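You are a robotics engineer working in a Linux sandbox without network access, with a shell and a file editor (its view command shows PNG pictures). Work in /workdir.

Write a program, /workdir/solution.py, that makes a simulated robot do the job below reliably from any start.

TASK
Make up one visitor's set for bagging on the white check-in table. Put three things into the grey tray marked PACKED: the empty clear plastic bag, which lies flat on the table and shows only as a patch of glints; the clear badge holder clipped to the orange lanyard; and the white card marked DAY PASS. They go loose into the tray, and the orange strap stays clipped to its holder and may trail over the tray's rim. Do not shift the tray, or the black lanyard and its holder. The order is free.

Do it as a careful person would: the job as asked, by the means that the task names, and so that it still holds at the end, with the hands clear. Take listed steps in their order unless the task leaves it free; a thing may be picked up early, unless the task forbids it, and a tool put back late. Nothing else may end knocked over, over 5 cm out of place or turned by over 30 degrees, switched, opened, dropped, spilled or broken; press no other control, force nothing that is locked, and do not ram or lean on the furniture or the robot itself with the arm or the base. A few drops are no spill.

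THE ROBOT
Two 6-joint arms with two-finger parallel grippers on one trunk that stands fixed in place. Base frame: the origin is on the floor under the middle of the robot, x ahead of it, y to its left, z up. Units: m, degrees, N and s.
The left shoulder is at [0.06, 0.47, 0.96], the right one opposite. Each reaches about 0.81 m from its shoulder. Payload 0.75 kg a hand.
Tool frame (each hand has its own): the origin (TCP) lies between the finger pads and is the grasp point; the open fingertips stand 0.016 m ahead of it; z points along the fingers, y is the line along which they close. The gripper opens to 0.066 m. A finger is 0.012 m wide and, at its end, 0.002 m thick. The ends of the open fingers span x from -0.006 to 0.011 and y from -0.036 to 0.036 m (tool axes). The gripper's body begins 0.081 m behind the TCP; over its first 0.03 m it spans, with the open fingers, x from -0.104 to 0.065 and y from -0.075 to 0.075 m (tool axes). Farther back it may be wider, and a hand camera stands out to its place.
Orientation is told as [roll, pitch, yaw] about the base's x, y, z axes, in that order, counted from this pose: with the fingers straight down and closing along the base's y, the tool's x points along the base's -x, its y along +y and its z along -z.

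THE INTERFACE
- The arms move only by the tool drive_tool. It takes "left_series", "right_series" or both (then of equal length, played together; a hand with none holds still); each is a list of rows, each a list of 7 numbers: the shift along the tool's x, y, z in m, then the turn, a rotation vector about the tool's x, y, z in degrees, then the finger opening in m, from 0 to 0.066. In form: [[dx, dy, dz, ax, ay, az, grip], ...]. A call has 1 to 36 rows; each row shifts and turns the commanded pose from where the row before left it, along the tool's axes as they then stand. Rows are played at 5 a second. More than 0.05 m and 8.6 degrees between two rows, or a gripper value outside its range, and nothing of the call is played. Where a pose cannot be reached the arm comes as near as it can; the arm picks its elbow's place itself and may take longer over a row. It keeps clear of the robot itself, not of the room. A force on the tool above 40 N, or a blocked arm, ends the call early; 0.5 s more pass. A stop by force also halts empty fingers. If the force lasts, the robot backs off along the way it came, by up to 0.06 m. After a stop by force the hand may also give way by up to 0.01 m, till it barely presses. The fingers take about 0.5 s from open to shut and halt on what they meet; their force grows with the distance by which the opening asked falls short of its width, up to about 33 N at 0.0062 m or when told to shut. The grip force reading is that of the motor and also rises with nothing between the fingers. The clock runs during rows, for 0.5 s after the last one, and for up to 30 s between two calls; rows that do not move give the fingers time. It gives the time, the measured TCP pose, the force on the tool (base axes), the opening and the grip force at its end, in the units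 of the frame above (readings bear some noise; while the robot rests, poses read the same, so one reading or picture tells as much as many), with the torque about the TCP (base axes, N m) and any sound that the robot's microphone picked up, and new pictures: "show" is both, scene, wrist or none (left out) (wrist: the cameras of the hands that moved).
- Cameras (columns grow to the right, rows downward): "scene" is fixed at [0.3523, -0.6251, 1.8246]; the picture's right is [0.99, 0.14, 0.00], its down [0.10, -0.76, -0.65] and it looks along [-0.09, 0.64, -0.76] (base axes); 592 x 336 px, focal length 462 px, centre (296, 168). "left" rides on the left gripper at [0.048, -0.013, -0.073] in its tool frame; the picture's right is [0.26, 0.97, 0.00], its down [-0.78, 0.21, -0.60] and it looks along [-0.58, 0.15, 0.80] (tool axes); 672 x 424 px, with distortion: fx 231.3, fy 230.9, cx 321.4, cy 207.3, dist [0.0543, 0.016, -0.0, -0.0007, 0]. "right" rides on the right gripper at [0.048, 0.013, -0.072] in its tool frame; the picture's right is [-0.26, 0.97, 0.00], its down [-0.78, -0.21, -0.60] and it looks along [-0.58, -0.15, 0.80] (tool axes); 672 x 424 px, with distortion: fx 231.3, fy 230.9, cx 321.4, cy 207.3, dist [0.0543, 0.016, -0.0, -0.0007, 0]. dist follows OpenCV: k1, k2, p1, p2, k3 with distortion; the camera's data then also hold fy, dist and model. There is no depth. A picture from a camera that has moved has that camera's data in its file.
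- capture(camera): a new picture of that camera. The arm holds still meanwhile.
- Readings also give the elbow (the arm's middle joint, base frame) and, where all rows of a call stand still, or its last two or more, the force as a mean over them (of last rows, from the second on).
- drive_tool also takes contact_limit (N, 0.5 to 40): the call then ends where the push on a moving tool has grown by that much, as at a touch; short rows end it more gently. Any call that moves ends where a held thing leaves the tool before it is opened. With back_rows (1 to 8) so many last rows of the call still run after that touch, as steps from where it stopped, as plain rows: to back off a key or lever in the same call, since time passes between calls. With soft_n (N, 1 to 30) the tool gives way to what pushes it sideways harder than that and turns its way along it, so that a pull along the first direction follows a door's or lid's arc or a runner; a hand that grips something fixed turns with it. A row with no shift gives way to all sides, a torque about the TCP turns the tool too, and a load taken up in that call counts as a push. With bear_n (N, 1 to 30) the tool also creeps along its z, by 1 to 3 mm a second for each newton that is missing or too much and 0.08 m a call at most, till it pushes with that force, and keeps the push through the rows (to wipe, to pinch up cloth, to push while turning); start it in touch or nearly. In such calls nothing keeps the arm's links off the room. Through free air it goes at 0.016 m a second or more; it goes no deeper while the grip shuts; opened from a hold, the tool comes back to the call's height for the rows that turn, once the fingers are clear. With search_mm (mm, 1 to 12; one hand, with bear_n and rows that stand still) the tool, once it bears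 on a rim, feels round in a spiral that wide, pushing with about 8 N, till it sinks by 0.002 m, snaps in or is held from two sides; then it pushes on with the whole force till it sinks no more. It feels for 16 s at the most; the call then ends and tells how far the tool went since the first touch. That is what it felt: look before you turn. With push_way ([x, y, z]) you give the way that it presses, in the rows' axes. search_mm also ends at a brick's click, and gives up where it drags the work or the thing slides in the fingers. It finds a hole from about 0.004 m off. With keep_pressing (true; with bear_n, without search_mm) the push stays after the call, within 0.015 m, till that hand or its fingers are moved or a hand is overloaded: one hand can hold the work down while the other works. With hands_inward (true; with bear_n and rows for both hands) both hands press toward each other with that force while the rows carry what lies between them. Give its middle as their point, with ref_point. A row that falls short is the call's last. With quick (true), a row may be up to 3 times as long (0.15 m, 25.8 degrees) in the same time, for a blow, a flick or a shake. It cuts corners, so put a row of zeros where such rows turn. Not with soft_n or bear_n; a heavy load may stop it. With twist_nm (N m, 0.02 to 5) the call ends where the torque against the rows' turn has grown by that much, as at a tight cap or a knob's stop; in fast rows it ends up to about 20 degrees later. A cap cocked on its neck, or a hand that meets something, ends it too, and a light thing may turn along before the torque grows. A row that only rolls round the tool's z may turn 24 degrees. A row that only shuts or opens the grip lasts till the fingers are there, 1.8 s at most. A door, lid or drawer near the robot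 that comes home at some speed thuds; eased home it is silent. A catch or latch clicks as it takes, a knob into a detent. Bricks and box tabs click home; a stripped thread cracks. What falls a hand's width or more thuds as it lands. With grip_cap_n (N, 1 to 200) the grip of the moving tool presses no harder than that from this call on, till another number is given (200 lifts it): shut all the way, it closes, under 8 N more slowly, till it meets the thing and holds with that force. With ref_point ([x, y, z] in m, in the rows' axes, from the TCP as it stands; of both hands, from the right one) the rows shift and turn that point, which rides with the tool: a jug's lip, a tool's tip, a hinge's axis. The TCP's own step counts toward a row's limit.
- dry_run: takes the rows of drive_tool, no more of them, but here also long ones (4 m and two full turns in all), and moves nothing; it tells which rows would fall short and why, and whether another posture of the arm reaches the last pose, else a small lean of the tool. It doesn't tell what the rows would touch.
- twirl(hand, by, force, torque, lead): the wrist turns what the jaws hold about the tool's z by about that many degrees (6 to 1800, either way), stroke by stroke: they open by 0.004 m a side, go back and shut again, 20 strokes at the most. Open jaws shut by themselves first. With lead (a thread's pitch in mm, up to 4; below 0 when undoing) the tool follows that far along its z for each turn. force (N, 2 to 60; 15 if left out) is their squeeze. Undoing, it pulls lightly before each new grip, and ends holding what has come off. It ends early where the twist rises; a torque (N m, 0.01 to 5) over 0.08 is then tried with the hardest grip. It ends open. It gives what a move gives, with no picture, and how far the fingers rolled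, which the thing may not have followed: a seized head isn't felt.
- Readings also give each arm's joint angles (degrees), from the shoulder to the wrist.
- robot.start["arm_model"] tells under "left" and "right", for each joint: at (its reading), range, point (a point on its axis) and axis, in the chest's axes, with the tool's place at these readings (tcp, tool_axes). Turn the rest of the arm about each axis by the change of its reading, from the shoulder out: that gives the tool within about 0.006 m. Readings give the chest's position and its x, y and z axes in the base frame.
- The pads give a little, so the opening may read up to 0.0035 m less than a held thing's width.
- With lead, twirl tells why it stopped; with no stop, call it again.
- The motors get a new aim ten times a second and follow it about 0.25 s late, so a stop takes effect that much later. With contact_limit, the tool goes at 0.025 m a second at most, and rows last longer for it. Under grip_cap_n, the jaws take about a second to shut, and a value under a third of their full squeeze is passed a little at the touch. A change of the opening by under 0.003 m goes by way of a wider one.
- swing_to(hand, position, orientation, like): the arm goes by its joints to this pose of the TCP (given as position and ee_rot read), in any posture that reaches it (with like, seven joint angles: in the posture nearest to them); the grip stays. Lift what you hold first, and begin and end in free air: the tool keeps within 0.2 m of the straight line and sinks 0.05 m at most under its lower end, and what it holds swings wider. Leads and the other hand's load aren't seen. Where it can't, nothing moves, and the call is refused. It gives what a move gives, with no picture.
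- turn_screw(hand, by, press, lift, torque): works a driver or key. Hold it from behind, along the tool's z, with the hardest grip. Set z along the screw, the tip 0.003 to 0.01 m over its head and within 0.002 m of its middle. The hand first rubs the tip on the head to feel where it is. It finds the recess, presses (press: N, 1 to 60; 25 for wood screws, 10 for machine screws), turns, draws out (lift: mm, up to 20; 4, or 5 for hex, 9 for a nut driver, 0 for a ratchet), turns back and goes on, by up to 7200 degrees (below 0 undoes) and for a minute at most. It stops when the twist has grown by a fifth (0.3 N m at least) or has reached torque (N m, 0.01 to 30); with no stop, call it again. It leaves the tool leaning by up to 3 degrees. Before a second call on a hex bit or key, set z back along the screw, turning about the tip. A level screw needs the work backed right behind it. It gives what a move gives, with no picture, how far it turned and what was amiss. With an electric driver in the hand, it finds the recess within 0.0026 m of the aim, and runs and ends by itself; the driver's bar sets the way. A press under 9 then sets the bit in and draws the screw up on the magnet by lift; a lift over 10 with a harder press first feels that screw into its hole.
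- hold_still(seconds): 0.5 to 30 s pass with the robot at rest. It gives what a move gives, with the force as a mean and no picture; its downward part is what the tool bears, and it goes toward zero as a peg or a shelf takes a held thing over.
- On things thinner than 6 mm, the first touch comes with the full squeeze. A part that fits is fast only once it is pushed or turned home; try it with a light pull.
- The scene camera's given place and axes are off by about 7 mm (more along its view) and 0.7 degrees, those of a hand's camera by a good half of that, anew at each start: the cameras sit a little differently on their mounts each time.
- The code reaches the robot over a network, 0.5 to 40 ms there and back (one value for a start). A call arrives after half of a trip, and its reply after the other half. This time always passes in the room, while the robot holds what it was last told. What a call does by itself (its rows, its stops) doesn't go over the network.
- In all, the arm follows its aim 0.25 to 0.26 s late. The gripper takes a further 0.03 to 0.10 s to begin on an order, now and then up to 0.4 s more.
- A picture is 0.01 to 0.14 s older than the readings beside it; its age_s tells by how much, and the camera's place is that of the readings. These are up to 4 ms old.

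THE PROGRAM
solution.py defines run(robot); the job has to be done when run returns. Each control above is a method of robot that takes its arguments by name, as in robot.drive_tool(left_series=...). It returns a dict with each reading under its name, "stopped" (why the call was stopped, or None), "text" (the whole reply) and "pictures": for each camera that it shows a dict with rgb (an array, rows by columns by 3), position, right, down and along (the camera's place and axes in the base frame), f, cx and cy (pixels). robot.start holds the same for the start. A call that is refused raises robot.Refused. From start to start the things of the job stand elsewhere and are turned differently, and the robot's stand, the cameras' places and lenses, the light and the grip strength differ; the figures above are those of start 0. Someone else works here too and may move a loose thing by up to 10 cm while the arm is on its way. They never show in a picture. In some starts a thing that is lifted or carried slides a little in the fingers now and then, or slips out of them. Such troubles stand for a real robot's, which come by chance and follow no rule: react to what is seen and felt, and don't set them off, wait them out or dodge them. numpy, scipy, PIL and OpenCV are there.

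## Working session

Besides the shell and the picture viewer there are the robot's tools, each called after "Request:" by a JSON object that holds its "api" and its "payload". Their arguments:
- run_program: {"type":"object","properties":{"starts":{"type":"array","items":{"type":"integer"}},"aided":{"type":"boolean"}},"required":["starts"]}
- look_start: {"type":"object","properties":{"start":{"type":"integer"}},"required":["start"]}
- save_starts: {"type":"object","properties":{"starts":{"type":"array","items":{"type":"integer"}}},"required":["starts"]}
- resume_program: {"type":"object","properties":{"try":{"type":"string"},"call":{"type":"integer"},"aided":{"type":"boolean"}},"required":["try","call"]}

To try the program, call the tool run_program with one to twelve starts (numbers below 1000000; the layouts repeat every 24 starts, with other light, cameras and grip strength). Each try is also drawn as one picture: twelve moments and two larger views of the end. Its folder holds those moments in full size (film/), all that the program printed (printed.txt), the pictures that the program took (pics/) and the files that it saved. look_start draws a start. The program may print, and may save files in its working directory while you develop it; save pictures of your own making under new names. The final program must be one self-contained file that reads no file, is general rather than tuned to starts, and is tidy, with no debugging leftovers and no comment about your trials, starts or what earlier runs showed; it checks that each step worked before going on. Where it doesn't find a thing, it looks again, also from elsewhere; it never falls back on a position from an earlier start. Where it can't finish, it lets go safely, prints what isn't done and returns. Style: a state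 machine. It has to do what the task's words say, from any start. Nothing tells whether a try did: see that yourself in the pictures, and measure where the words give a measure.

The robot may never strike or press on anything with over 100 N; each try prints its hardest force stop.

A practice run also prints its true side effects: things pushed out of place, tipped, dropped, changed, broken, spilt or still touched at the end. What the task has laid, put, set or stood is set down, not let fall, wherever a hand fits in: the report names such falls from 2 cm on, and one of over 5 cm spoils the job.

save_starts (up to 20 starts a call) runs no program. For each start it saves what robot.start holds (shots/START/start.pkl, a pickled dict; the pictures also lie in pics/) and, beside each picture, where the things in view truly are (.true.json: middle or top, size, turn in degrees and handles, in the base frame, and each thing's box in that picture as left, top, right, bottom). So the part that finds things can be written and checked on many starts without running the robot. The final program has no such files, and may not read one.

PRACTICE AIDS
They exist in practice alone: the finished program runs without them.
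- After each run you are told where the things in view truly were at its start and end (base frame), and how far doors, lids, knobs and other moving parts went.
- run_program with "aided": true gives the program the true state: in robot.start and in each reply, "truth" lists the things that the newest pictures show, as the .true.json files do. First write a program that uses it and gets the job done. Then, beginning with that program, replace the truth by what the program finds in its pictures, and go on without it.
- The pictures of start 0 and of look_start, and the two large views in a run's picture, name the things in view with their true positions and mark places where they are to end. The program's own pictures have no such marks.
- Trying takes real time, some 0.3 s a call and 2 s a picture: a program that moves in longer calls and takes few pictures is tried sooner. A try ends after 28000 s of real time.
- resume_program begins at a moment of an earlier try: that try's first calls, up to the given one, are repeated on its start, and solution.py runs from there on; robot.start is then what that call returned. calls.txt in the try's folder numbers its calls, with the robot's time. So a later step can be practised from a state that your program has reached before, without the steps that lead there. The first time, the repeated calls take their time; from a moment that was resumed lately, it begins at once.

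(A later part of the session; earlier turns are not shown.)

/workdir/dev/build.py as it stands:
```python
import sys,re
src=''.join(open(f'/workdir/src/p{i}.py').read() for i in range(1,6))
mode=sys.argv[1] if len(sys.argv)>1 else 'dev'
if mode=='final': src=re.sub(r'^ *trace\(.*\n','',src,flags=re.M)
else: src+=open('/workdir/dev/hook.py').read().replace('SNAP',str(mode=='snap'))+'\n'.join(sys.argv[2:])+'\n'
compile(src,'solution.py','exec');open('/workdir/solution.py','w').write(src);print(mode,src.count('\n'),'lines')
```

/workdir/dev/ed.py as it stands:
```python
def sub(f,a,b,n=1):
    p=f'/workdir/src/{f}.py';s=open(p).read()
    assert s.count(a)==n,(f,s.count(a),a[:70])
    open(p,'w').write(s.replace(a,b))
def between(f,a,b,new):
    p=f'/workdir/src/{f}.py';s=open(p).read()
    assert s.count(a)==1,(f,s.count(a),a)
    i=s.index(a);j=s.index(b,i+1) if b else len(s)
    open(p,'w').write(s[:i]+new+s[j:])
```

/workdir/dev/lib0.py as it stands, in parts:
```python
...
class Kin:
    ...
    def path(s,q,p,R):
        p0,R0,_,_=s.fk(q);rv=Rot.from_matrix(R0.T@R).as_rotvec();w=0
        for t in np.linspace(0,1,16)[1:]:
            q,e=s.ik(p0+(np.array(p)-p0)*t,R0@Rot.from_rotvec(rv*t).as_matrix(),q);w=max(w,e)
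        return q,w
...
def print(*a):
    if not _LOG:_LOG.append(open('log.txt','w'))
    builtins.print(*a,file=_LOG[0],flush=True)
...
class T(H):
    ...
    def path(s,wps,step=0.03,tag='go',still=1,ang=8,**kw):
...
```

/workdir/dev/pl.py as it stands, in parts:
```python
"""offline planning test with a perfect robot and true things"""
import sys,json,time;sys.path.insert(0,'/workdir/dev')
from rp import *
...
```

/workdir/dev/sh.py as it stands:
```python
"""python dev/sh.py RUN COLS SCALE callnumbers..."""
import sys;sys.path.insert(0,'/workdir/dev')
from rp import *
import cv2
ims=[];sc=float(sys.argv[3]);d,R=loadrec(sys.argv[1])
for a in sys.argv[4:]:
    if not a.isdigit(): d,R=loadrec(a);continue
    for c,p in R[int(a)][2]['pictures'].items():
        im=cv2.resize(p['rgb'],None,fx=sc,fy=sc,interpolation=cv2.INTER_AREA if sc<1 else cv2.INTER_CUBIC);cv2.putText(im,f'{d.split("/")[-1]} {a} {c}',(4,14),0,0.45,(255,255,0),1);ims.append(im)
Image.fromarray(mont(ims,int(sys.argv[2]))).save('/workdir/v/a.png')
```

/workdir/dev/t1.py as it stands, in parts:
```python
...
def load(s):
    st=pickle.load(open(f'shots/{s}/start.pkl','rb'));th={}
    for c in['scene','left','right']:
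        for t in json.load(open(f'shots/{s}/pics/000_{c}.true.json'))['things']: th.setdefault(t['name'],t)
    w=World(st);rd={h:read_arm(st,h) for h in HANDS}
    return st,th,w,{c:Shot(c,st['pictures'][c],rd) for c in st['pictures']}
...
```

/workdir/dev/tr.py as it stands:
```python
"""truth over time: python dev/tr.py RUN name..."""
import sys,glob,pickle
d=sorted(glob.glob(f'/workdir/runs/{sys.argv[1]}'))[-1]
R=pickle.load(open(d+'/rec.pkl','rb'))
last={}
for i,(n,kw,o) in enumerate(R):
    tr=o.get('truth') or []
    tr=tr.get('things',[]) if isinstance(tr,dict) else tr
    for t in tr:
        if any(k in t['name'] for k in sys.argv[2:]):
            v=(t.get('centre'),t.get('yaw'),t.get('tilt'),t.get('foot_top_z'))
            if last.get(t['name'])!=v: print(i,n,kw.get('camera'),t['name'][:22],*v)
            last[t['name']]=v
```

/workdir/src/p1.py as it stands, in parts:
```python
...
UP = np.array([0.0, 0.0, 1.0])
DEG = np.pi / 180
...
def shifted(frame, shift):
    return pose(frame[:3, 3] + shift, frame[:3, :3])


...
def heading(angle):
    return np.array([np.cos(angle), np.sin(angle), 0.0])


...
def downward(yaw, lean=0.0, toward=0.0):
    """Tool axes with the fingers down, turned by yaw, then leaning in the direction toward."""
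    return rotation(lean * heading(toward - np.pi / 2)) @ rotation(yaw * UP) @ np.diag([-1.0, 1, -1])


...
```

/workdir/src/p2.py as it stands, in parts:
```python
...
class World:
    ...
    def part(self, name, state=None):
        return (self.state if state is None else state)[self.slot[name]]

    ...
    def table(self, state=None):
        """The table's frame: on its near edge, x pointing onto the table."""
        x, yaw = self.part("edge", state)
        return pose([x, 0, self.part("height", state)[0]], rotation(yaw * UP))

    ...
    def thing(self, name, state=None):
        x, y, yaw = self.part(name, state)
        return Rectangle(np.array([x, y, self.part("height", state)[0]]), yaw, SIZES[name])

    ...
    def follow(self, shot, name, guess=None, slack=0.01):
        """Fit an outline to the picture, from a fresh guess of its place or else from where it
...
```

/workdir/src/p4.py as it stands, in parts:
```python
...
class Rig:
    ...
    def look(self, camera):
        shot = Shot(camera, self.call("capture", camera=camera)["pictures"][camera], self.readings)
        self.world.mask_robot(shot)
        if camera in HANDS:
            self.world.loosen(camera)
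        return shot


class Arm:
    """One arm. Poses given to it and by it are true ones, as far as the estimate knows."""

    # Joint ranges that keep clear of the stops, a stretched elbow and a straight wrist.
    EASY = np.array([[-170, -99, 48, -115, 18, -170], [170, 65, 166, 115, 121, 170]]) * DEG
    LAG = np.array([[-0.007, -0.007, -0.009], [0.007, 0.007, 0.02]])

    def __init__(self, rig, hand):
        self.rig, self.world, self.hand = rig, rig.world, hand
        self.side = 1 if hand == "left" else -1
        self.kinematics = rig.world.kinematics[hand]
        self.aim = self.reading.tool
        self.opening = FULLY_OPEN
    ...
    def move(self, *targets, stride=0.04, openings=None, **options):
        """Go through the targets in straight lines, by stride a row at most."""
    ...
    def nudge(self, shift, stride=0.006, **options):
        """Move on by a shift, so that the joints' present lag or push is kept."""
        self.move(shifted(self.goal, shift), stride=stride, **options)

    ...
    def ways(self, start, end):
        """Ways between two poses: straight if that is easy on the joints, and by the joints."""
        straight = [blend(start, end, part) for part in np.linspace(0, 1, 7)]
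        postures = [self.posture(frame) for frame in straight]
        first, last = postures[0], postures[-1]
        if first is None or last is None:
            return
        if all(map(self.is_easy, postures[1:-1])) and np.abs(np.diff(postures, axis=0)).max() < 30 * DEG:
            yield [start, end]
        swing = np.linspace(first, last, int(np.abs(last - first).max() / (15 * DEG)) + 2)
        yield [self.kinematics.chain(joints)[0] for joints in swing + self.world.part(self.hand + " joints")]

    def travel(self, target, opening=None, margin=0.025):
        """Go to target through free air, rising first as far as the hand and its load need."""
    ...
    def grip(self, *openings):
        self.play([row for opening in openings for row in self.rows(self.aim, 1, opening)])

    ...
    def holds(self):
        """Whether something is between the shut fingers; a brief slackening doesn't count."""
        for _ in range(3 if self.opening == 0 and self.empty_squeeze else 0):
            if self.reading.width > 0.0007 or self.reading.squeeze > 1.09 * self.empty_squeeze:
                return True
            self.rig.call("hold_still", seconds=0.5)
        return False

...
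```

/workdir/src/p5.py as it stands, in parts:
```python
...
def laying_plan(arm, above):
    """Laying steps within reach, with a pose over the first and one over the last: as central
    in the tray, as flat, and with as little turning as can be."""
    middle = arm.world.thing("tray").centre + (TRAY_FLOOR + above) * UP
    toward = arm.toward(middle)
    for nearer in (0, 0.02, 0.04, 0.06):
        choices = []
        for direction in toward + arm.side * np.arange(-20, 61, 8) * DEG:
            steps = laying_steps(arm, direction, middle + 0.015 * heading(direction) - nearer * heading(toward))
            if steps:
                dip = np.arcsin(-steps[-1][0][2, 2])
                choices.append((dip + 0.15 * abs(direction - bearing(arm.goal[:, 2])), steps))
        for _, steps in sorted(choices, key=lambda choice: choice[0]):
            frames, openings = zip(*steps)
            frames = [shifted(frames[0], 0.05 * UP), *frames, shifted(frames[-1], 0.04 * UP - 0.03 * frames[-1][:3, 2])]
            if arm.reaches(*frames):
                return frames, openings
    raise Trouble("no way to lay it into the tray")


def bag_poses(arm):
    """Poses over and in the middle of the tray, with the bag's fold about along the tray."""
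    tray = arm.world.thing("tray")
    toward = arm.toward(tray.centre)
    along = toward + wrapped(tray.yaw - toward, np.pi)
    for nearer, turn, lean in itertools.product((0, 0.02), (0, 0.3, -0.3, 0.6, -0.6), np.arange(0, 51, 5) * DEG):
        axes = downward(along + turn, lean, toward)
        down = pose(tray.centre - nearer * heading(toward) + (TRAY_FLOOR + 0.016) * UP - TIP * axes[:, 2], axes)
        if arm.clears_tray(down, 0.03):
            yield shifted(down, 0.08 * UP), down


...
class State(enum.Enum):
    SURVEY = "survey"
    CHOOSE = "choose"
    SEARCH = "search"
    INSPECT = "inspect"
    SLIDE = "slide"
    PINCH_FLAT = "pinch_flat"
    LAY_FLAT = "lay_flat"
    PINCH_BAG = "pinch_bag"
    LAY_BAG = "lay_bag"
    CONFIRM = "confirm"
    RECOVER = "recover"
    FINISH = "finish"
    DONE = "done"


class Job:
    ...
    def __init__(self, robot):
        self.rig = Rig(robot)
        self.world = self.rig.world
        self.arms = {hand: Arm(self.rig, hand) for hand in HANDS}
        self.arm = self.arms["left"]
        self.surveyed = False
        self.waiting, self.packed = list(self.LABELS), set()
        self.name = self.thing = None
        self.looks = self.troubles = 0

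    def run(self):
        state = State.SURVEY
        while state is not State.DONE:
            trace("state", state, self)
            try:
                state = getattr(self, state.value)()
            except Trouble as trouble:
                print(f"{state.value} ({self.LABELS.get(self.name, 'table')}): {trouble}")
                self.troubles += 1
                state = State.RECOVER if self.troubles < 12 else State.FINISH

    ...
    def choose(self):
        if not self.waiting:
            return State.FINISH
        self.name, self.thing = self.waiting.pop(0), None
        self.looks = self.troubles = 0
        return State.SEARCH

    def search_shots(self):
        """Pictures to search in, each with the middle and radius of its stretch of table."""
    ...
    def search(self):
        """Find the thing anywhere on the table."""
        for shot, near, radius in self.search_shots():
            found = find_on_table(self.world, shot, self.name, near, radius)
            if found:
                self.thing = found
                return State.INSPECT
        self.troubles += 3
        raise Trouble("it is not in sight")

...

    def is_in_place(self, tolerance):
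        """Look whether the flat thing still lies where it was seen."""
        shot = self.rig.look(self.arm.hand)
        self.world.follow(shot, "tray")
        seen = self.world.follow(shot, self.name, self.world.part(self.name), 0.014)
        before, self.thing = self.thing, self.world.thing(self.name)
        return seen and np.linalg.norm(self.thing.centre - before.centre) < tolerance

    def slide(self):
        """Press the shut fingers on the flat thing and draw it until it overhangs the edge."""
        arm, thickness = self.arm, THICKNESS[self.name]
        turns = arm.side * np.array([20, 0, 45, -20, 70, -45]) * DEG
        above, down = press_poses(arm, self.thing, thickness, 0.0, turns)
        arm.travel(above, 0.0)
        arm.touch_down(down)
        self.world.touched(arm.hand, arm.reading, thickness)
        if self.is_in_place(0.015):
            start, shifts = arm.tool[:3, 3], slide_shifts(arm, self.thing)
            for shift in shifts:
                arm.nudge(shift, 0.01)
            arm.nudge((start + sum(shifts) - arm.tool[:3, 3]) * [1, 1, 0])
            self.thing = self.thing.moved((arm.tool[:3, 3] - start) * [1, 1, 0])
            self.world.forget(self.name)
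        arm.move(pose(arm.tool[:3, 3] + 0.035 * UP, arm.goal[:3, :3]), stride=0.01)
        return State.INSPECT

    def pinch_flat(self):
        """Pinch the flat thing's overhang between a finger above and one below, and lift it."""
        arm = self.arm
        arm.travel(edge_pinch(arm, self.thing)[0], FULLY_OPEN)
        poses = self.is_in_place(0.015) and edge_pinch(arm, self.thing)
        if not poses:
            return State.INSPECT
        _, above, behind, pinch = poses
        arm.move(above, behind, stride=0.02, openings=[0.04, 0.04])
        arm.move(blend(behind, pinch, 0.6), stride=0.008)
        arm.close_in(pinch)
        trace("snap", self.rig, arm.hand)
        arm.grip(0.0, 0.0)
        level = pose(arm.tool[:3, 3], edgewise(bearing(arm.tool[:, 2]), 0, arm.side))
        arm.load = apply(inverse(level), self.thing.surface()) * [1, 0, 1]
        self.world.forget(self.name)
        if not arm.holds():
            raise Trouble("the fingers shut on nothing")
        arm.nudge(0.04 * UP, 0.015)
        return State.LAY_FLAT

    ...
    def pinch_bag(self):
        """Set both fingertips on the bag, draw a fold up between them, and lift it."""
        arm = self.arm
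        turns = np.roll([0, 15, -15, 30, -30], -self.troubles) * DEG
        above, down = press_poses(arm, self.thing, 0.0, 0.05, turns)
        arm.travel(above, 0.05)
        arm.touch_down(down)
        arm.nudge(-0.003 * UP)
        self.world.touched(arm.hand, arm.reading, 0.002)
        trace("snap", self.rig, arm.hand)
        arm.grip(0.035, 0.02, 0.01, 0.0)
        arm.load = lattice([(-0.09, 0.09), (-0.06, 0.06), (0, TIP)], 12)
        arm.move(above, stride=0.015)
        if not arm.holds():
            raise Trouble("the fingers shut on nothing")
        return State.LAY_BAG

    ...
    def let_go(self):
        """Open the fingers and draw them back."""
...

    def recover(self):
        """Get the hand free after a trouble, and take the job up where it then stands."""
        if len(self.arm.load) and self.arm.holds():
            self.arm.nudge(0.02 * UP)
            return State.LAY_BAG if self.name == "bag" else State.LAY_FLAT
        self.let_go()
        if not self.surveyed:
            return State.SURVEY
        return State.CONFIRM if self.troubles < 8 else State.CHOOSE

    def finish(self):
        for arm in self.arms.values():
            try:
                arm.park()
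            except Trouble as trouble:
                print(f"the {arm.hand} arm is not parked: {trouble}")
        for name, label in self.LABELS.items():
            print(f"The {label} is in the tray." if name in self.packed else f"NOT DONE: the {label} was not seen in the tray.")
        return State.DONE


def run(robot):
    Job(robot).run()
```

Request:
{"api": "run_program", "payload": {"starts": [9], "aided": true}}

```text
start 9: the program ran to its end; ended at 16 s after 10 calls; force stops 0; side effects: none; picture: runs/012_start9/film.png
truly, at the start (base frame, m): plastic bag middle [0.668, 0.263, 0.941], its own corners [[0.728, 0.197, 0.943], [0.752, 0.294, 0.941], [0.609, 0.329, 0.94], [0.585, 0.232, 0.941]], 100% lying open; packed tray middle [0.51, 0.09, 0.965], turned -90.0 degrees; orange lanyard's badge holder middle [0.382, -0.13, 0.942], turned 180.0 degrees; day pass middle [0.413, 0.42, 0.94], turned -123.0 degrees; swivel ring middle [0.455, -0.12, 0.942], turned to 0.0 degrees (shut 0.0, open 360.0)
truly, at the end (base frame, m): plastic bag middle [0.668, 0.263, 0.941], its own corners [[0.728, 0.197, 0.943], [0.752, 0.294, 0.941], [0.609, 0.329, 0.94], [0.585, 0.232, 0.941]], 100% lying open; packed tray middle [0.51, 0.09, 0.965], turned -90.0 degrees; orange lanyard's badge holder middle [0.382, -0.13, 0.942], turned 180.0 degrees; day pass middle [0.413, 0.42, 0.94], turned -123.0 degrees; orange lanyard middle [0.488, -0.111, 0.947], its own corners [[0.491, -0.116, 0.941], [0.491, -0.116, 0.943], [0.484, -0.098, 0.943], [0.484, -0.098, 0.941]], 75% lying open; tape crimp middle [0.473, -0.113, 0.942], turned to -0.6 degrees (shut -170.0, open 170.0); swivel ring middle [0.455, -0.12, 0.942], turned to 0.0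 degrees (shut 0.0, open 360.0); tape crimp middle [0.718, -0.169, 0.945], turned to -0.3 degrees (shut -170.0, open 170.0); short black lanyard's badge holder middle [0.752, -0.167, 0.942], turned -72.0 degrees; short black lanyard middle [0.691, -0.274, 0.947], its own corners [[0.703, -0.18, 0.944], [0.721, -0.188, 0.946], [0.703, -0.18, 0.946], [0.721, -0.188, 0.944]], 80% lying open
truly, parts that move: swivel ring turns from 0 (shut) to 360 (open) degrees: 0 at the start, 0 to 0 on the way, 0 at the end; tape crimp turns from -170 (shut) to 170 (open) degrees: -0.6 at the start, -0.6 to -0.6 on the way, -0.6 at the end; tape crimp turns from -170 (shut) to 170 (open) degrees: -0.3 at the start, -0.3 to -0.3 on the way, -0.3 at the end
0.62 71 71 [ 0.5 -1.1 -6.4] 
0.66 55 55 [-0.4 -0.1 -5.8] 
0.675 47 48 [-0.3  0.3 -6.6] 
0.685 41 41 [-0.   0.6 -6.2] 
0.692 36 36 [ 0.1  0.8 -6. ] 
0.698 31 31 [-0.   0.7 -6.4] 
0.703 25 24 [-0.  1. -7.] 
0.708 None 15 [-0.8  0.1 -5.4] 
0.72 None 15 [-8.2 -9.5 -5.3] the arm fell short
```

```bash
cd /workdir && cat > /tmp/e.py <<'E'
import sys;sys.path.insert(0,'/workdir/dev')
from ed import *
sub('p4','[-170, -99, 48,','[-170, -99, 37,')
sub('p4','.max() < 30 * DEG','.max() < 60 * DEG')
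sub('p5','''            frames = [shifted(frames[0], 0.05 * UP), *frames, shifted(frames[-1], 0.04 * UP - 0.03 * frames[-1][:3, 2])]
''','''            over = [shifted(frame, 0.065 * UP - 0.025 * heading(toward)) for frame in frames]
            frames = [over[0], *frames, over[-1]]
''')
sub('p5','''            yield shifted(down, 0.08 * UP), down''','''            yield shifted(down, 0.08 * UP - 0.025 * heading(toward)), down''')
sub('p5','''itertools.product((0, 0.02), (0, 0.3, -0.3, 0.6, -0.6), np.arange(0, 51, 5) * DEG):
        axes = downward(along + turn, lean, toward)''','''itertools.product((0, 0.02), (0, 15, -15, 30, -30, 45, -45), range(0, 51, 5)):
        axes = downward(along + turn * DEG, lean * DEG, toward)''')
E
python /tmp/e.py; time OMP_NUM_THREADS=1 python dev/pl.py 0 1 2 3 4 5 6| cut -c1-200
```

```text
5.4 bag FAIL lay Trouble('no free way for the left arm') [644. 123.] 169
9.5 holder FAIL lay Trouble('no way to lay it into the tray') [ 398. -169.] 182
real	2m35.775s
user	5m8.132s
sys	0m0.251s
```

```bash
cd /workdir && cat > /tmp/e.py <<'E'
import sys;sys.path.insert(0,'/workdir/dev')
from ed import *
sub('p4','[-170, -99, 37,','[-170, -99, 35,')
sub('p5','''    RECOVER = "recover"
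''','''    RECOVER = "recover"
    PUT_BACK = "put_back"
''')
sub('p5','''        self.name = self.thing = None
        self.looks = self.troubles = 0
''','''        self.name = self.thing = self.sweep = self.taken_at = None
        self.looks = self.doubts = self.stalls = self.troubles = 0
''')
sub('p5','''        self.name, self.thing = self.waiting.pop(0), None
        self.looks = self.troubles = 0
''','''        self.name, self.thing, self.sweep = self.waiting.pop(0), None, None
        self.looks = self.doubts = self.stalls = self.troubles = 0
''')
sub('p5','''        """Find the thing anywhere on the table."""
        for shot, near, radius in self.search_shots():
''','''        """Find the thing anywhere on the table; a search goes on past a find that proved false."""
        self.sweep = self.sweep or self.search_shots()
        for shot, near, radius in self.sweep:
''')
sub('p5','''        self.troubles += 3
''','''        self.sweep = None
        self.troubles += 2
''')
sub('p5','''        self.thing = found
        if np.linalg.norm(found.centre - near) > 0.035:
            return State.INSPECT
''','''        self.thing, self.sweep, shift = found, None, np.linalg.norm(found.centre - near)
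        if shift > 0.008:
            self.doubts = 0
        if shift > 0.035:
            return State.INSPECT
''')
between('p5','    def is_in_place','    def slide(self','''    def is_in_place(self):
        """Look whether the flat thing still lies where it was seen. A look that fails is doubted
        if the thing has already proved unmoved after such a look."""
        shot = self.rig.look(self.arm.hand)
        self.world.follow(shot, "tray")
        seen = self.world.follow(shot, self.name, self.world.part(self.name), 0.014)
        before, self.thing = self.thing, self.world.thing(self.name)
        self.doubts += not seen
        return np.linalg.norm(self.thing.centre - before.centre) < 0.015 if seen else self.doubts > 1

''')
sub('p5','is_in_place(0.015)','is_in_place()',2)
sub('p5','''        arm.grip(0.0, 0.0)
        level =''','''        arm.grip(0.0, 0.0)
        self.taken_at = arm.goal
        level =''')
sub('p5','''        arm.grip(0.035, 0.02, 0.01, 0.0)
''','''        arm.grip(0.035, 0.02, 0.01, 0.0)
        self.taken_at = shifted(down, 0.01 * UP)
''')
between('p5','    def recover(self','    def finish','''    def recover(self):
        """Get the hand free after a trouble, and take the job up where it then stands."""
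        if len(self.arm.load) and self.arm.holds():
            self.stalls += 1
            self.arm.nudge(0.02 * UP)
            if self.stalls > 2:
                return State.PUT_BACK
            return State.LAY_BAG if self.name == "bag" else State.LAY_FLAT
        self.let_go()
        if not self.surveyed:
            return State.SURVEY
        return State.CONFIRM if self.troubles < 9 else State.CHOOSE

    def put_back(self):
        """Set a thing that can't be laid into the tray down where it was taken."""
        self.arm.travel(shifted(self.taken_at, 0.04 * UP), margin=0.01)
        self.arm.move(self.taken_at, stride=0.008)
        self.let_go()
        self.stalls = 0
        return State.RECOVER

''')
sub('p5','if self.troubles < 12 else','if self.troubles < 15 else')
E
python /tmp/e.py; python dev/build.py dev
```

```text
dev 1362 lines
```

Request:
{"api": "run_program", "payload": {"starts": [6,22,9,1], "aided": true}}

```text
start 6: the program ran to its end; ended at 135 s after 82 calls; force stops 0; side effects: none; picture: runs/013_start6/film.png
truly, at the start (base frame, m): plastic bag middle [0.668, 0.263, 0.941], its own corners [[0.728, 0.197, 0.943], [0.752, 0.294, 0.941], [0.609, 0.329, 0.94], [0.585, 0.232, 0.941]], 100% lying open; packed tray middle [0.45, 0.082, 0.965], turned -6.0 degrees; orange lanyard's badge holder middle [0.382, -0.13, 0.942], turned 180.0 degrees; day pass middle [0.432, 0.321, 0.94], turned -83.0 degrees; tape crimp middle [0.473, -0.113, 0.942], turned to -0.6 degrees (shut -170.0, open 170.0); orange lanyard middle [0.488, -0.111, 0.947], its own corners [[0.491, -0.116, 0.941], [0.491, -0.116, 0.943], [0.484, -0.098, 0.943], [0.484, -0.098, 0.941]], 75% lying open
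truly, at the end (base frame, m): plastic bag middle [0.434, 0.078, 0.961], its own corners [[0.42, 0.013, 1.001], [0.505, 0.053, 0.974], [0.436, 0.15, 0.944], [0.37, 0.106, 0.947]], 62% lying open; packed tray middle [0.45, 0.082, 0.965], turned -6.0 degrees; orange lanyard's badge holder middle [0.461, 0.111, 0.958], turned -170.0 degrees; day pass middle [0.476, 0.078, 0.943], turned -89.0 degrees
truly, parts that move: tape crimp turns from -170 (shut) to 170 (open) degrees: -0.6 at the start, -0.6 to -0.3 on the way, -0.3 at the end; tape crimp turns from -170 (shut) to 170 (open) degrees: -0.6 at the start, -0.6 to -0.6 on the way, -0.6 at the end; tape crimp turns from -170 (shut) to 170 (open) degrees: -0.3 at the start, -0.3 to -0.3 on the way, -0.3 at the end; swivel ring turns from 0 (shut) to 360 (open) degrees: 0 at the start, 0 to 0 on the way, 0 at the end; snap hook turns from -75 (shut) to 143 (open) degrees: 137.5 at the start, 137.5 to 137.5 on the way, 137.5 at the end; tape crimp turns from -170 (shut) to 170 (open) degrees: -0.7 at the start, -0.7 to -0.7 on the way, -0.7 at the end; tape crimp turns from -170 (shut) to 170 (open) degrees: -20.7 at the start, -20.7 to -20.7 on the way, -20.7 at the end; tape crimp turns from -170 (shut) to 170 (open) degrees: 20 at the start, 20 to 20 on the way, 20 at the end
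The day pass is in the tray.
The plastic bag is in the tray.
The orange lanyard's badge holder is in the tray.

start 22: the program ran to its end; ended at 133 s after 86 calls; force stops 0; side effects: none; picture: runs/013_start22/film.png
truly, at the start (base frame, m): plastic bag middle [0.568, 0.213, 0.941], its own corners [[0.628, 0.147, 0.943], [0.652, 0.244, 0.941], [0.509, 0.279, 0.94], [0.485, 0.182, 0.941]], 100% lying open; packed tray middle [0.41, 0.04, 0.965], turned -90.0 degrees; orange lanyard's badge holder middle [0.282, -0.18, 0.942], turned 180.0 degrees; day pass middle [0.314, 0.225, 0.94], turned -82.0 degrees; swivel ring middle [0.355, -0.17, 0.942], turned to 0.0 degrees (shut 0.0, open 360.0); tape crimp middle [0.373, -0.163, 0.942], turned to -0.6 degrees (shut -170.0, open 170.0); orange lanyard middle [0.388, -0.161, 0.947], its own corners [[0.391, -0.166, 0.941], [0.391, -0.166, 0.943], [0.384, -0.148, 0.943], [0.384, -0.148, 0.941]], 75% lying open; short black lanyard middle [0.591, -0.324, 0.947], its own corners [[0.603, -0.23, 0.944], [0.621, -0.238, 0.946], [0.603, -0.23, 0.946], [0.621, -0.238, 0.944]], 80% lying open
truly, at the end (base frame, m): plastic bag middle [0.379, 0.055, 0.963], its own corners [[0.432, -0.006, 0.96], [0.445, 0.09, 0.944], [0.335, 0.098, 1.0], [0.311, 0.044, 0.987]], 65% lying open; packed tray middle [0.41, 0.04, 0.965], turned -90.0 degrees; orange lanyard's badge holder middle [0.43, 0.05, 0.956], turned 174.0 degrees; day pass middle [0.41, 0.053, 0.943], turned -87.0 degrees; short black lanyard middle [0.591, -0.324, 0.947], its own corners [[0.603, -0.23, 0.944], [0.621, -0.238, 0.946], [0.603, -0.23, 0.946], [0.621, -0.238, 0.944]], 80% lying open
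truly, parts that move: swivel ring turns from 0 (shut) to 360 (open) degrees: 0 at the start, 0 to 0 on the way, 0 at the end; tape crimp turns from -170 (shut) to 170 (open) degrees: -0.6 at the start, -0.6 to -0.6 on the way, -0.6 at the end; tape crimp turns from -170 (shut) to 170 (open) degrees: -0.6 at the start, -1.3 to -0.6 on the way, -1.3 at the end; tape crimp turns from -170 (shut) to 170 (open) degrees: -0.3 at the start, -0.3 to -0.3 on the way, -0.3 at the end; snap hook turns from -75 (shut) to 143 (open) degrees: 137.5 at the start, 137.5 to 137.5 on the way, 137.5 at the end; swivel ring turns from 0 (shut) to 360 (open) degrees: 0 at the start, 0 to 0 on the way, 0 at the end; swivel ring turns from 0 (shut) to 360 (open) degrees: 0 at the start, 0 to 0 on the way, 0 at the end; tape crimp turns from -170 (shut) to 170 (open) degrees: -29 at the start, -29 to -29 on the way, -29 at the end
The day pass is in the tray.
The plastic bag is in the tray.
The orange lanyard's badge holder is in the tray.

start 9: the program ran to its end; ended at 132 s after 80 calls; force stops 0; side effects: none; picture: runs/013_start9/film.png
truly, at the start (base frame, m): plastic bag middle [0.668, 0.263, 0.941], its own corners [[0.728, 0.197, 0.943], [0.752, 0.294, 0.941], [0.609, 0.329, 0.94], [0.585, 0.232, 0.941]], 100% lying open; packed tray middle [0.51, 0.09, 0.965], turned -90.0 degrees; orange lanyard's badge holder middle [0.382, -0.13, 0.942], turned 180.0 degrees; day pass middle [0.413, 0.42, 0.94], turned -123.0 degrees; swivel ring middle [0.455, -0.12, 0.942], turned to 0.0 degrees (shut 0.0, open 360.0)
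truly, at the end (base frame, m): plastic bag middle [0.516, 0.104, 0.955], its own corners [[0.584, 0.106, 0.965], [0.52, 0.178, 0.974], [0.443, 0.071, 0.953], [0.526, 0.033, 0.962]], 70% lying open; packed tray middle [0.509, 0.089, 0.965], turned -90.0 degrees; orange lanyard's badge holder middle [0.511, 0.084, 0.965], turned -140.0 degrees; day pass middle [0.543, 0.082, 0.943], turned -116.0 degrees
truly, parts that move: swivel ring turns from 0 (shut) to 360 (open) degrees: 0 at the start, 0 to 0 on the way, 0 at the end; tape crimp turns from -170 (shut) to 170 (open) degrees: -0.6 at the start, -0.6 to -0.6 on the way, -0.6 at the end; tape crimp turns from -170 (shut) to 170 (open) degrees: -0.3 at the start, -0.3 to -0.3 on the way, -0.3 at the end; tape crimp turns from -170 (shut) to 170 (open) degrees: -0.3 at the start, -0.3 to -0.3 on the way, -0.3 at the end; snap hook turns from -75 (shut) to 143 (open) degrees: 137.5 at the start, 137.5 to 137.5 on the way, 137.5 at the end; swivel ring turns from 0 (shut) to 360 (open) degrees: 0 at the start, 0 to 0 on the way, 0 at the end; swivel ring turns from 0 (shut) to 360 (open) degrees: 0 at the start, 0 to 0 on the way, 0 at the end; swivel ring turns from 0 (shut) to 360 (open) degrees: -1.5 at the start, -1.5 to -1.5 on the way, -1.5 at the end
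The day pass is in the tray.
The plastic bag is in the tray.
The orange lanyard's badge holder is in the tray.

start 1: the program ran to its end; ended at 347 s after 220 calls; force stops 0; side effects: packed tray was pushed out of place; picture: runs/013_start1/film.png
truly, at the start (base frame, m): plastic bag middle [0.618, 0.263, 0.941], its own corners [[0.678, 0.197, 0.942], [0.702, 0.294, 0.941], [0.559, 0.329, 0.94], [0.535, 0.233, 0.943]], 100% lying open; packed tray middle [0.424, 0.135, 0.965], turned 176.0 degrees; orange lanyard's badge holder middle [0.332, -0.13, 0.942], turned 180.0 degrees; day pass middle [0.466, 0.361, 0.94], turned 97.0 degrees; swivel ring middle [0.405, -0.12, 0.942], turned to 0.0 degrees (shut 0.0, open 360.0); tape crimp middle [0.423, -0.113, 0.942], turned to -0.6 degrees (shut -170.0, open 170.0); orange lanyard middle [0.438, -0.111, 0.947], its own corners [[0.441, -0.116, 0.941], [0.441, -0.116, 0.943], [0.434, -0.098, 0.943], [0.434, -0.098, 0.941]], 75% lying open; short black lanyard middle [0.641, -0.274, 0.947], its own corners [[0.653, -0.18, 0.944], [0.671, -0.188, 0.946], [0.653, -0.18, 0.946], [0.671, -0.188, 0.944]], 80% lying open
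truly, at the end (base frame, m): plastic bag middle [0.381, 0.451, 0.956], its own corners [[0.302, 0.423, 0.949], [0.39, 0.379, 0.945], [0.438, 0.462, 0.999], [0.404, 0.525, 0.957]], 72% lying open; packed tray middle [0.329, 0.432, 0.965], turned 147.0 degrees; orange lanyard's badge holder middle [0.324, 0.442, 0.954], turned 33.0 degrees; day pass middle [0.365, 0.433, 0.944], turned 62.0 degrees; tape crimp middle [0.284, 0.459, 0.96], turned to -73.0 degrees (shut -170.0, open 170.0); orange lanyard middle [0.291, 0.42, 0.952], its own corners [[0.29, 0.471, 0.947], [0.291, 0.47, 0.947], [0.3, 0.467, 0.964], [0.3, 0.468, 0.965]], 57% lying open; short black lanyard middle [0.641, -0.274, 0.947], its own corners [[0.653, -0.18, 0.944], [0.671, -0.188, 0.946], [0.653, -0.18, 0.946], [0.671, -0.188, 0.944]], 80% lying open
truly, parts that move: swivel ring turns from 0 (shut) to 360 (open) degrees: 0 at the start, 0 to 124.1 on the way, 0 at the end; tape crimp turns from -170 (shut) to 170 (open) degrees: -0.6 at the start, -73.7 to -0.3 on the way, -73 at the end; snap hook turns from -75 (shut) to 143 (open) degrees: 137.5 at the start, 137.5 to 137.5 on the way, 137.5 at the end; tape crimp turns from -170 (shut) to 170 (open) degrees: -0.6 at the start, -0.6 to -0.3 on the way, -0.3 at the end; tape crimp turns from -170 (shut) to 170 (open) degrees: -0.3 at the start, -0.3 to -0.3 on the way, -0.3 at the end; tape crimp turns from -170 (shut) to 170 (open) degrees: -20.9 at the start, -20.9 to -20.9 on the way, -20.9 at the end; tape crimp turns from -170 (shut) to 170 (open) degrees: -2.5 at the start, -2.5 to -2.5 on the way, -2.5 at the end; tape crimp turns from -170 (shut) to 170 (open) degrees: 89.9 at the start, 89.9 to 89.9 on the way, 89.9 at the end
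slide (orange lanyard's badge holder): no way to slide it to the edge
search (orange lanyard's badge holder): it is not in sight
search (orange lanyard's badge holder): it is not in sight
search (orange lanyard's badge holder): it is not in sight
The day pass is in the tray.
The plastic bag is in the tray.
NOT DONE: the orange lanyard's badge holder was not seen in the tray.
```

```bash
cd /workdir && python dev/lg.py 013_start1 1 | cut -c1-330 | sed -n 8,22p; python dev/tr.py 013_start1 tray | head -5;  python dev/tr.py 013_start9 tray; python dev/lg.py 013_start9 2 | cut -c1-200 | tail -14
```

```text
INSPECT bag [16 -6 1] tray [5 -1 0] edge 0.3004 -0.5 h 0.9430 [-0.1 -0.6 0.3 1.2 -1.2 -1. ] |42l B78
PINCH_BAG bag [7 0 -3] tray [5 -1 0] edge 0.3004 -0.5 h 0.9430 [-0.1 -0.6 0.3 1.2 -1.2 -1. ]
LAY_BAG bag [12 -11 -3] tray [5 -1 0] edge 0.3002 -0.5 h 0.9431 [-0.1 -0.6 0.3 1.2 -1.2 -1. ] <CONF> |57l t0.97/37 B37 <CHOO> <SEAR> |58sc H0.39 h0.97/39
INSPECT holder [-3 3 -1] tray [5 -1 0] edge 0.3001 -0.5 h 0.9433 [-0.1 -0.6 0.3 1.2 -1.2 -1.1] |61ri t1.00/43 |63ri t0.93/43 |66ri H0.57 h1.00/52 e1.00/39
PINCH_FLAT holder [4 1 0] tray [7 1 0] edge 0.3043 0.0 h 0.9430 [-1. -0.1 -0.1 1.5 -0.3 3.6] |68ri t1.00/40 h0.98/51u7
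LAY_FLAT holder [0 -2 0] tray [4 -1 0] edge 0.3020 -0.2 h 0.9439 [-0.9 -0.4 -0.3 1.3 0.5 4.1]
>> heard: thud <CONF> |81ri H0.0 |83ri H0.0 |85ri H0.0 <SEAR> |86sc H0.37 |89l H0.37 h0.86/38
INSPECT holder [51 -91 25] tray [-48 -268 2] edge 0.3020 -0.2 h 0.9439 [-0.1 -0.6 0.2 1.3 -1.1 -0.8] |91l H0.46 h0.75/43 |93l h0.79/36 e1.00/35
SLIDE holder [49 -90 26] tray [-48 -268 2] edge 0.3020 -0.2 h 0.9435 [-0.2 -0.7 0.4 1.4 -1.2 -0.6] |99l
INSPECT holder [49 -90 26] tray [-48 -268 3] edge 0.3020 -0.2 h 0.9435 [-0.2 -0.7 0.4 1.4 -1.2 -0.6] |102l H0.46 h0.78/45 |104l h0.80/36 e0.97/34
SLIDE holder [49 -90 26] tray [-47 -268 3] edge 0.3021 -0.2 h 0.9434 [-0.2 -0.7 0.4 1.4 -1.2 -0.7] |110l
INSPECT holder [0 -100 -37] tray [101 -287 29] edge 0.3020 -0.2 h 0.9435 [-0.2 -0.7 0.4 1.4 -1.2 -0.7] |115l H0.43 h0.78/40 e0.57/16 |117l h0.74/29 e0.56/15 e1.00/32u127
SLIDE holder [5 -96 27] tray [101 -287 29] edge 0.2158 -32.7 h 0.9435 [-0.3 -0.7 0.4 1.3 -1.2 -0.7] |123l
RECOVER holder [6 -97 27] tray [101 -287 29] edge 0.2163 -32.7 h 0.9431 [-0.3 -0.7 0.3 1.4 -1.2 -0.7] <CONF> |127l H0.0 |129l H0.0 |131l H0.0 <SEAR> |132sc H0.28 |134l H0.31 |137ri H0.0 |139ri H0.0 |142l H0.0 |145ri H0.0 |147ri H0.0 |149ri H0.0 |151ri H0.0 |153ri H0.0 |155sc H0.21
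RECOVER holder [6 -111 24] tray [100 -298 29] edge 0.2163 -32.7 h 0.9431 [-0.9 -0.3 -0.3 1.4 0.4 4.1] <CONF> |158ri H0.0 |160ri H0.0 |162ri H0.0 <SEAR> |163sc H0.25 |166l H0.32 |169ri H0.0 |171ri H0.0 |174l H0.0 |177ri H0.0 |179ri H0.0 |181ri H0.0 |183ri H0.0 |185ri H0.0 |187sc H0.27
0 start None packed tray [0.424, 0.135, 0.965] 176.0 0 [0.94, 0.99]
74 drive_tool None packed tray [0.436, 0.267, 0.965] 174.0 0 [0.94, 0.99]
75 drive_tool None packed tray [0.438, 0.275, 0.965] 173.0 0 [0.94, 0.99]
76 drive_tool None packed tray [0.442, 0.284, 0.965] 173.0 0 [0.94, 0.99]
77 drive_tool None packed tray [0.441, 0.283, 0.965] 173.0 0 [0.94, 0.99]
0 start None packed tray [0.51, 0.09, 0.965] -90.0 0 [0.94, 0.99]
72 drive_tool None packed tray [0.51, 0.091, 0.965] -90.0 0 [0.94, 0.99]
76 drive_tool None packed tray [0.509, 0.089, 0.965] -90.0 0 [0.94, 0.99]
   70 r 2r t=109.9 p=[0.3367 -0.1329 0.9528] r=[-79.6 0.8 89.3] F=[-3.3 -8.3 3.5] w=0.0032 g=33.0
   71 r 4r t=111.2 p=[0.3369 -0.1329 0.9787] r=[-78.9 2.9 89.3] F=[-1.8 -1.9 -9.6] w=0.0019 g=32.9
LAY_FLAT holder [3 0 1] tray [5 3 1] edge 0.3544 0.2 h 0.9434 [ 0.2 -0.3 -0.3 0.3 -1. -0.6]
   72 r 11r t=114.4 p=[0.4765 0.0438 1.0735] r=[-48.7 0.7 136.4] F=[-17.0 -20.6 -9.3] w=0.0019 g=33.4
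   73 r 6r t=116.1 p=[0.4924 0.0621 1.0227] r=[-48.2 0.8 136.7] F=[-17.4 -21.9 -4.7] w=0.0019 g=32.9
   74 r 3r t=117.2 p=[0.4954 0.0647 1.017] r=[-48.8 0.8 136.7] F=[-9.0 -8.6 1.4] w=0.0019 g=32.7
   75 r 1r t=118.6 p=[0.4955 0.0647 1.017] r=[-48.8 0.8 136.7] F=[-3.2 -5.1 -2.3] w=0.0081 g=0.1
   76 r 12r t=121.5 p=[0.4779 0.0428 0.9754] r=[-34.7 1.1 136.2] F=[22.1 27.6 5.0] w=0.025 g=0.0
   77 r 6r t=123.3 p=[0.4635 0.0256 1.0383] r=[-34.4 1.0 136.1] F=[-1.8 -2.5 -8.8] w=0.025 g=0.1 <CONF>
   78 r 14r t=127.7 p=[0.4441 0.0029 1.062] r=[-0.8 -31.2 50.9] F=[18.6 24.4 8.6] w=0.066 g=0.1 |79ri t0.71/32u7 H0.39 <CHOO>
FINISH holder [-125 -213 -40] tray [5 3 1] edge 0.3545 0.3 h 0.9430 [ 0.1 -0.3 -0.3 0.2 -1.1 -0.6]
   80 r 16r t=131.7 p=[0.2796 -0.4707 1.1387] r=[0.1 1.8 -1.0] F=[10.0 1.2 7.2] w=0.066 g=0.1
cpu 5.607093097 
 The day pass ok;The plastic bag ok;The orange lanyard's badge holder ok;
```

```bash
cd /workdir && python dev/lg.py 013_start1 2 | grep -E "^   7[0-9] " | cut -c1-200; python dev/tr.py 013_start1 orange | head -20 | cut -c1-120; ls runs/013_start1/film; python dev/sh.py 013_start1 2 1.0 66 68 81 86
```

```text
   70 r 4r t=112.4 p=[0.2636 -0.1257 0.9527] r=[-79.0 4.8 92.3] F=[-1.0 3.3 4.3] w=0.04 g=0.1
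   71 r 4r t=113.7 p=[0.2767 -0.1256 0.9512] r=[-78.8 4.9 92.6] F=[-2.1 -2.2 5.1] w=0.04 g=0.0
   72 r 2r t=114.8 p=[0.2772 -0.1255 0.9523] r=[-79.2 4.9 92.5] F=[-1.1 -5.5 7.7] w=0.003 g=32.8
   73 r 4r t=116.2 p=[0.278 -0.1253 0.9765] r=[-78.7 7.4 92.7] F=[0.2 -0.9 -10.9] w=0.002 g=32.7
   74 r 15r t=120.1 p=[0.3986 0.0852 1.0768] r=[-48.9 4.6 171.7] F=[-16.0 -19.7 -8.5] w=0.002 g=33.2
   75 r 6r t=121.9 p=[0.4111 0.1057 1.0395] r=[-50.3 4.9 171.5] F=[-11.9 -16.1 2.7] w=0.0023 g=32.8
   76 r 6r t=123.6 p=[0.4132 0.1104 1.034] r=[-52.7 5.7 171.3] F=[9.7 9.7 18.9] w=0.0027 g=32.6
   77 r 1r t=124.5 p=[0.4124 0.11 1.0171] r=[-51.0 5.3 171.8] F=[1.2 -0.8 7.2] w=0.0082 g=2.0
   78 r 11r t=127.3 p=[0.4047 0.0795 0.9729] r=[-44.2 3.5 172.4] F=[17.2 21.9 0.0] w=0.0195 g=0.1
   79 r 6r t=129.0 p=[0.3941 0.0609 1.0356] r=[-44.2 3.4 172.4] F=[2.8 4.9 -7.4] w=0.0195 g=0.0 <CONF>
0 start None orange lanyard's badge [0.332, -0.13, 0.942] 180.0 0 [0.94, 0.943]
0 start None orange lanyard [0.438, -0.111, 0.947] None None None
72 drive_tool None orange lanyard's badge [0.333, -0.13, 0.945] 180.0 4 [0.939, 0.95]
72 drive_tool None orange lanyard [0.439, -0.111, 0.947] None None None
73 drive_tool None orange lanyard's badge [0.333, -0.13, 0.963] 180.0 12 [0.949, 0.977]
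73 drive_tool None orange lanyard [0.437, -0.111, 0.953] None None None
74 drive_tool None orange lanyard's badge [0.408, 0.125, 1.042] -102.0 41 [1.007, 1.078]
74 drive_tool None orange lanyard [0.423, 0.102, 0.961] None None None
75 drive_tool None orange lanyard's badge [0.422, 0.147, 1.008] -102.0 36 [0.976, 1.041]
75 drive_tool None orange lanyard [0.427, 0.129, 0.961] None None None
76 drive_tool None orange lanyard's badge [0.425, 0.154, 1.007] -103.0 31 [0.978, 1.035]
76 drive_tool None orange lanyard [0.428, 0.136, 0.96] None None None
77 drive_tool None orange lanyard's badge [0.424, 0.155, 0.993] -103.0 28 [0.967, 1.02]
77 drive_tool None orange lanyard [0.427, 0.151, 0.963] None None None
78 drive_tool None orange lanyard's badge [0.435, 0.188, 0.98] -100.0 49 [0.94, 1.021]
78 drive_tool None orange lanyard [0.44, 0.205, 0.967] None None None
79 drive_tool None orange lanyard's badge [0.435, 0.195, 0.981] -101.0 51 [0.94, 1.022]
79 drive_tool None orange lanyard [0.444, 0.231, 0.973] None None None
80 drive_tool None orange lanyard's badge [0.468, 0.407, 0.955] 57.0 166 [0.942, 0.969]
80 drive_tool None orange lanyard [0.447, 0.373, 0.952] None None None
00_0s.png
01_15s.png
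02_39s.png
03_59s.png
04_82s.png
05_101s.png
06_140s.png
07_166s.png
08_208s.png
09_256s.png
10_307s.png
11_347s.png
```

View /workdir/v/a.png

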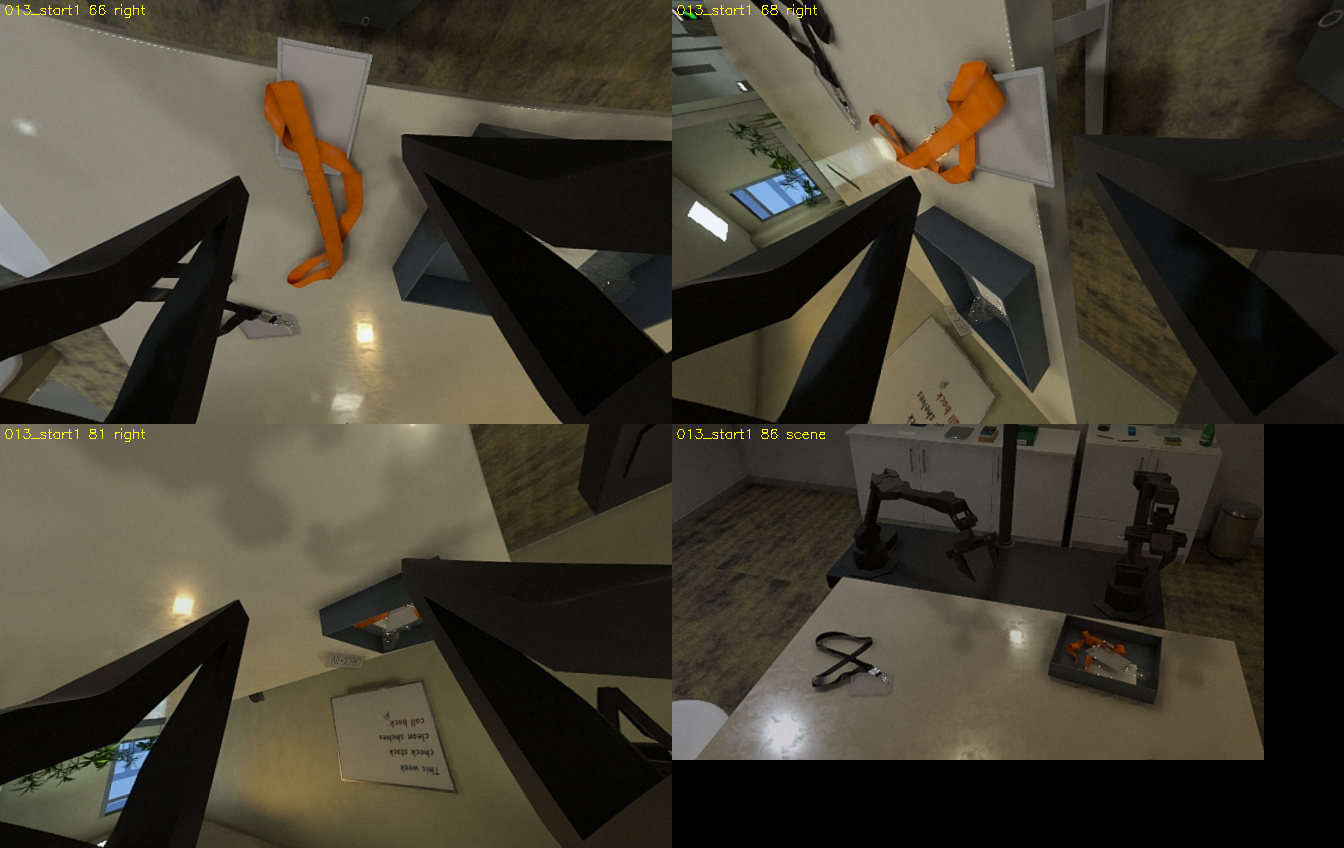

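```bash
cd /workdir && cat > /tmp/a.py <<'E'
import pickle,sys
for run,rng in(('013_start1',range(72,82)),('013_start9',range(70,78)),('013_start6',range(72,80)),('010_start6',range(119,130,2))):
    R=pickle.load(open(f'runs/{run}/rec.pkl','rb'));print(run)
    for i in rng:
        print(i,*[(t['name'][:6],t['centre'],t.get('foot_top_z') or t.get('top_z')) for t in R[i][2].get('truth',[]) if any(k in t['name'] for k in('crimp','ring','hook','tray',"orange lanyard's")) and t['centre'][0]<.62])
E
python /tmp/a.py | tr -d "',"|cut -c1-260
```

```text
013_start1
72 (packed [0.424 0.135 0.965] [0.94 0.99]) (orange [0.333 -0.13 0.945] [0.939 0.95]) (tape c [0.424 -0.112 0.942] None)
73 (packed [0.424 0.135 0.965] [0.94 0.99]) (orange [0.333 -0.13 0.963] [0.949 0.977]) (tape c [0.421 -0.113 0.942] None)
74 (packed [0.436 0.267 0.965] [0.94 0.99]) (orange [0.408 0.125 1.042] [1.007 1.078]) (tape c [0.413 0.127 0.977] None)
75 (packed [0.438 0.275 0.965] [0.94 0.99]) (orange [0.422 0.147 1.008] [0.976 1.041]) (tape c [0.426 0.146 0.973] None)
76 (packed [0.442 0.284 0.965] [0.94 0.99]) (orange [0.425 0.154 1.007] [0.978 1.035]) (tape c [0.429 0.155 0.971] None)
77 (packed [0.441 0.283 0.965] [0.94 0.99]) (orange [0.424 0.155 0.993] [0.967 1.02]) (tape c [0.428 0.159 0.958] None)
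78 (packed [0.45 0.335 0.965] [0.94 0.99]) (orange [0.435 0.188 0.98] [0.94 1.021]) (tape c [0.442 0.21 0.966] None)
79 (packed [0.45 0.342 0.965] [0.94 0.99]) (orange [0.435 0.195 0.981] [0.94 1.022]) (tape c [0.442 0.217 0.968] None)
80 (packed [0.476 0.402 0.965] [0.94 0.99]) (orange [0.468 0.407 0.955] [0.942 0.969]) (tape c [0.428 0.407 0.96] None)
81 (packed [0.476 0.402 0.965] [0.94 0.99]) (orange [0.468 0.407 0.955] [0.942 0.969])
013_start9
70 (packed [0.51 0.09 0.965] [0.94 0.99]) (orange [0.383 -0.129 0.945] [0.939 0.95]) (swivel [0.455 -0.119 0.942] None) (tape c [0.474 -0.112 0.942] None)
71 (packed [0.51 0.09 0.965] [0.94 0.99]) (orange [0.383 -0.129 0.965] [0.951 0.979]) (swivel [0.452 -0.12 0.945] None) (tape c [0.47 -0.114 0.942] None)
72 (packed [0.51 0.091 0.965] [0.94 0.99]) (orange [0.501 0.075 1.045] [1.01 1.08]) (swivel [0.526 0.091 0.988] None) (tape c [0.526 0.079 0.974] None)
73 (packed [0.51 0.091 0.965] [0.94 0.99]) (orange [0.516 0.093 0.993] [0.958 1.029]) (swivel [0.556 0.098 0.95] None) (tape c [0.566 0.082 0.947] None)
74 (packed [0.51 0.091 0.965] [0.94 0.99]) (orange [0.519 0.096 0.988] [0.953 1.023]) (swivel [0.565 0.103 0.951] None) (tape c [0.579 0.09 0.949] None)
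75 (packed [0.51 0.091 0.965] [0.94 0.99]) (orange [0.52 0.097 0.987] [0.953 1.022]) (swivel [0.567 0.103 0.95] None) (tape c [0.58 0.089 0.948] None)
76 (packed [0.509 0.089 0.965] [0.94 0.99]) (orange [0.511 0.084 0.965] [0.96 0.97]) (swivel [0.568 0.098 0.955] None) (tape c [0.581 0.085 0.952] None)
77 (packed [0.509 0.089 0.965] [0.94 0.99]) (orange [0.511 0.084 0.965] [0.96 0.97]) (swivel [0.568 0.098 0.955] None) (tape c [0.581 0.085 0.952] None)
013_start6
72 (packed [0.45 0.082 0.965] [0.94 0.99]) (orange [0.383 -0.129 0.944] [0.939 0.948]) (tape c [0.474 -0.112 0.942] None)
73 (packed [0.45 0.082 0.965] [0.94 0.99]) (orange [0.384 -0.129 0.963] [0.949 0.977]) (tape c [0.471 -0.113 0.942] None)
74 (packed [0.45 0.082 0.965] [0.94 0.99]) (orange [0.462 0.081 1.039] [1.004 1.074]) (tape c [0.496 0.088 0.963] None)
75 (packed [0.45 0.082 0.965] [0.94 0.99]) (orange [0.474 0.102 0.995] [0.96 1.029]) (tape c [0.513 0.077 0.946] None)
76 (packed [0.45 0.082 0.965] [0.94 0.99]) (orange [0.476 0.101 0.986] [0.952 1.021]) (tape c [0.529 0.075 0.945] None)
77 (packed [0.45 0.082 0.965] [0.94 0.99]) (orange [0.471 0.107 0.98] [0.941 1.019]) (tape c [0.526 0.074 0.945] None)
78 (packed [0.45 0.082 0.965] [0.94 0.99]) (orange [0.461 0.111 0.958] [0.941 0.976]) (tape c [0.524 0.074 0.945] None)
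79 (packed [0.45 0.082 0.965] [0.94 0.99]) (orange [0.461 0.111 0.958] [0.941 0.976]) (tape c [0.524 0.074 0.945] None)
010_start6
119 (packed [0.45 0.082 0.965] [0.94 0.99]) (orange [0.383 -0.128 0.983] [0.969 0.998])
121 (packed [0.45 0.082 0.965] [0.94 0.99]) (orange [0.385 -0.124 1.023] [1.009 1.038])
123 (packed [0.45 0.082 0.965] [0.94 0.99]) (orange [0.386 -0.122 1.065] [1.051 1.079])
125 (packed [0.45 0.082 0.965] [0.94 0.99]) (orange [0.389 -0.12 1.105] [1.09 1.119])
127 (packed [0.45 0.082 0.965] [0.94 0.99]) (orange [0.391 -0.117 1.148] [1.135 1.162])
129 (packed [0.45 0.082 0.965] [0.94 0.99]) (orange [0.394 -0.117 1.191] [1.178 1.205])
```

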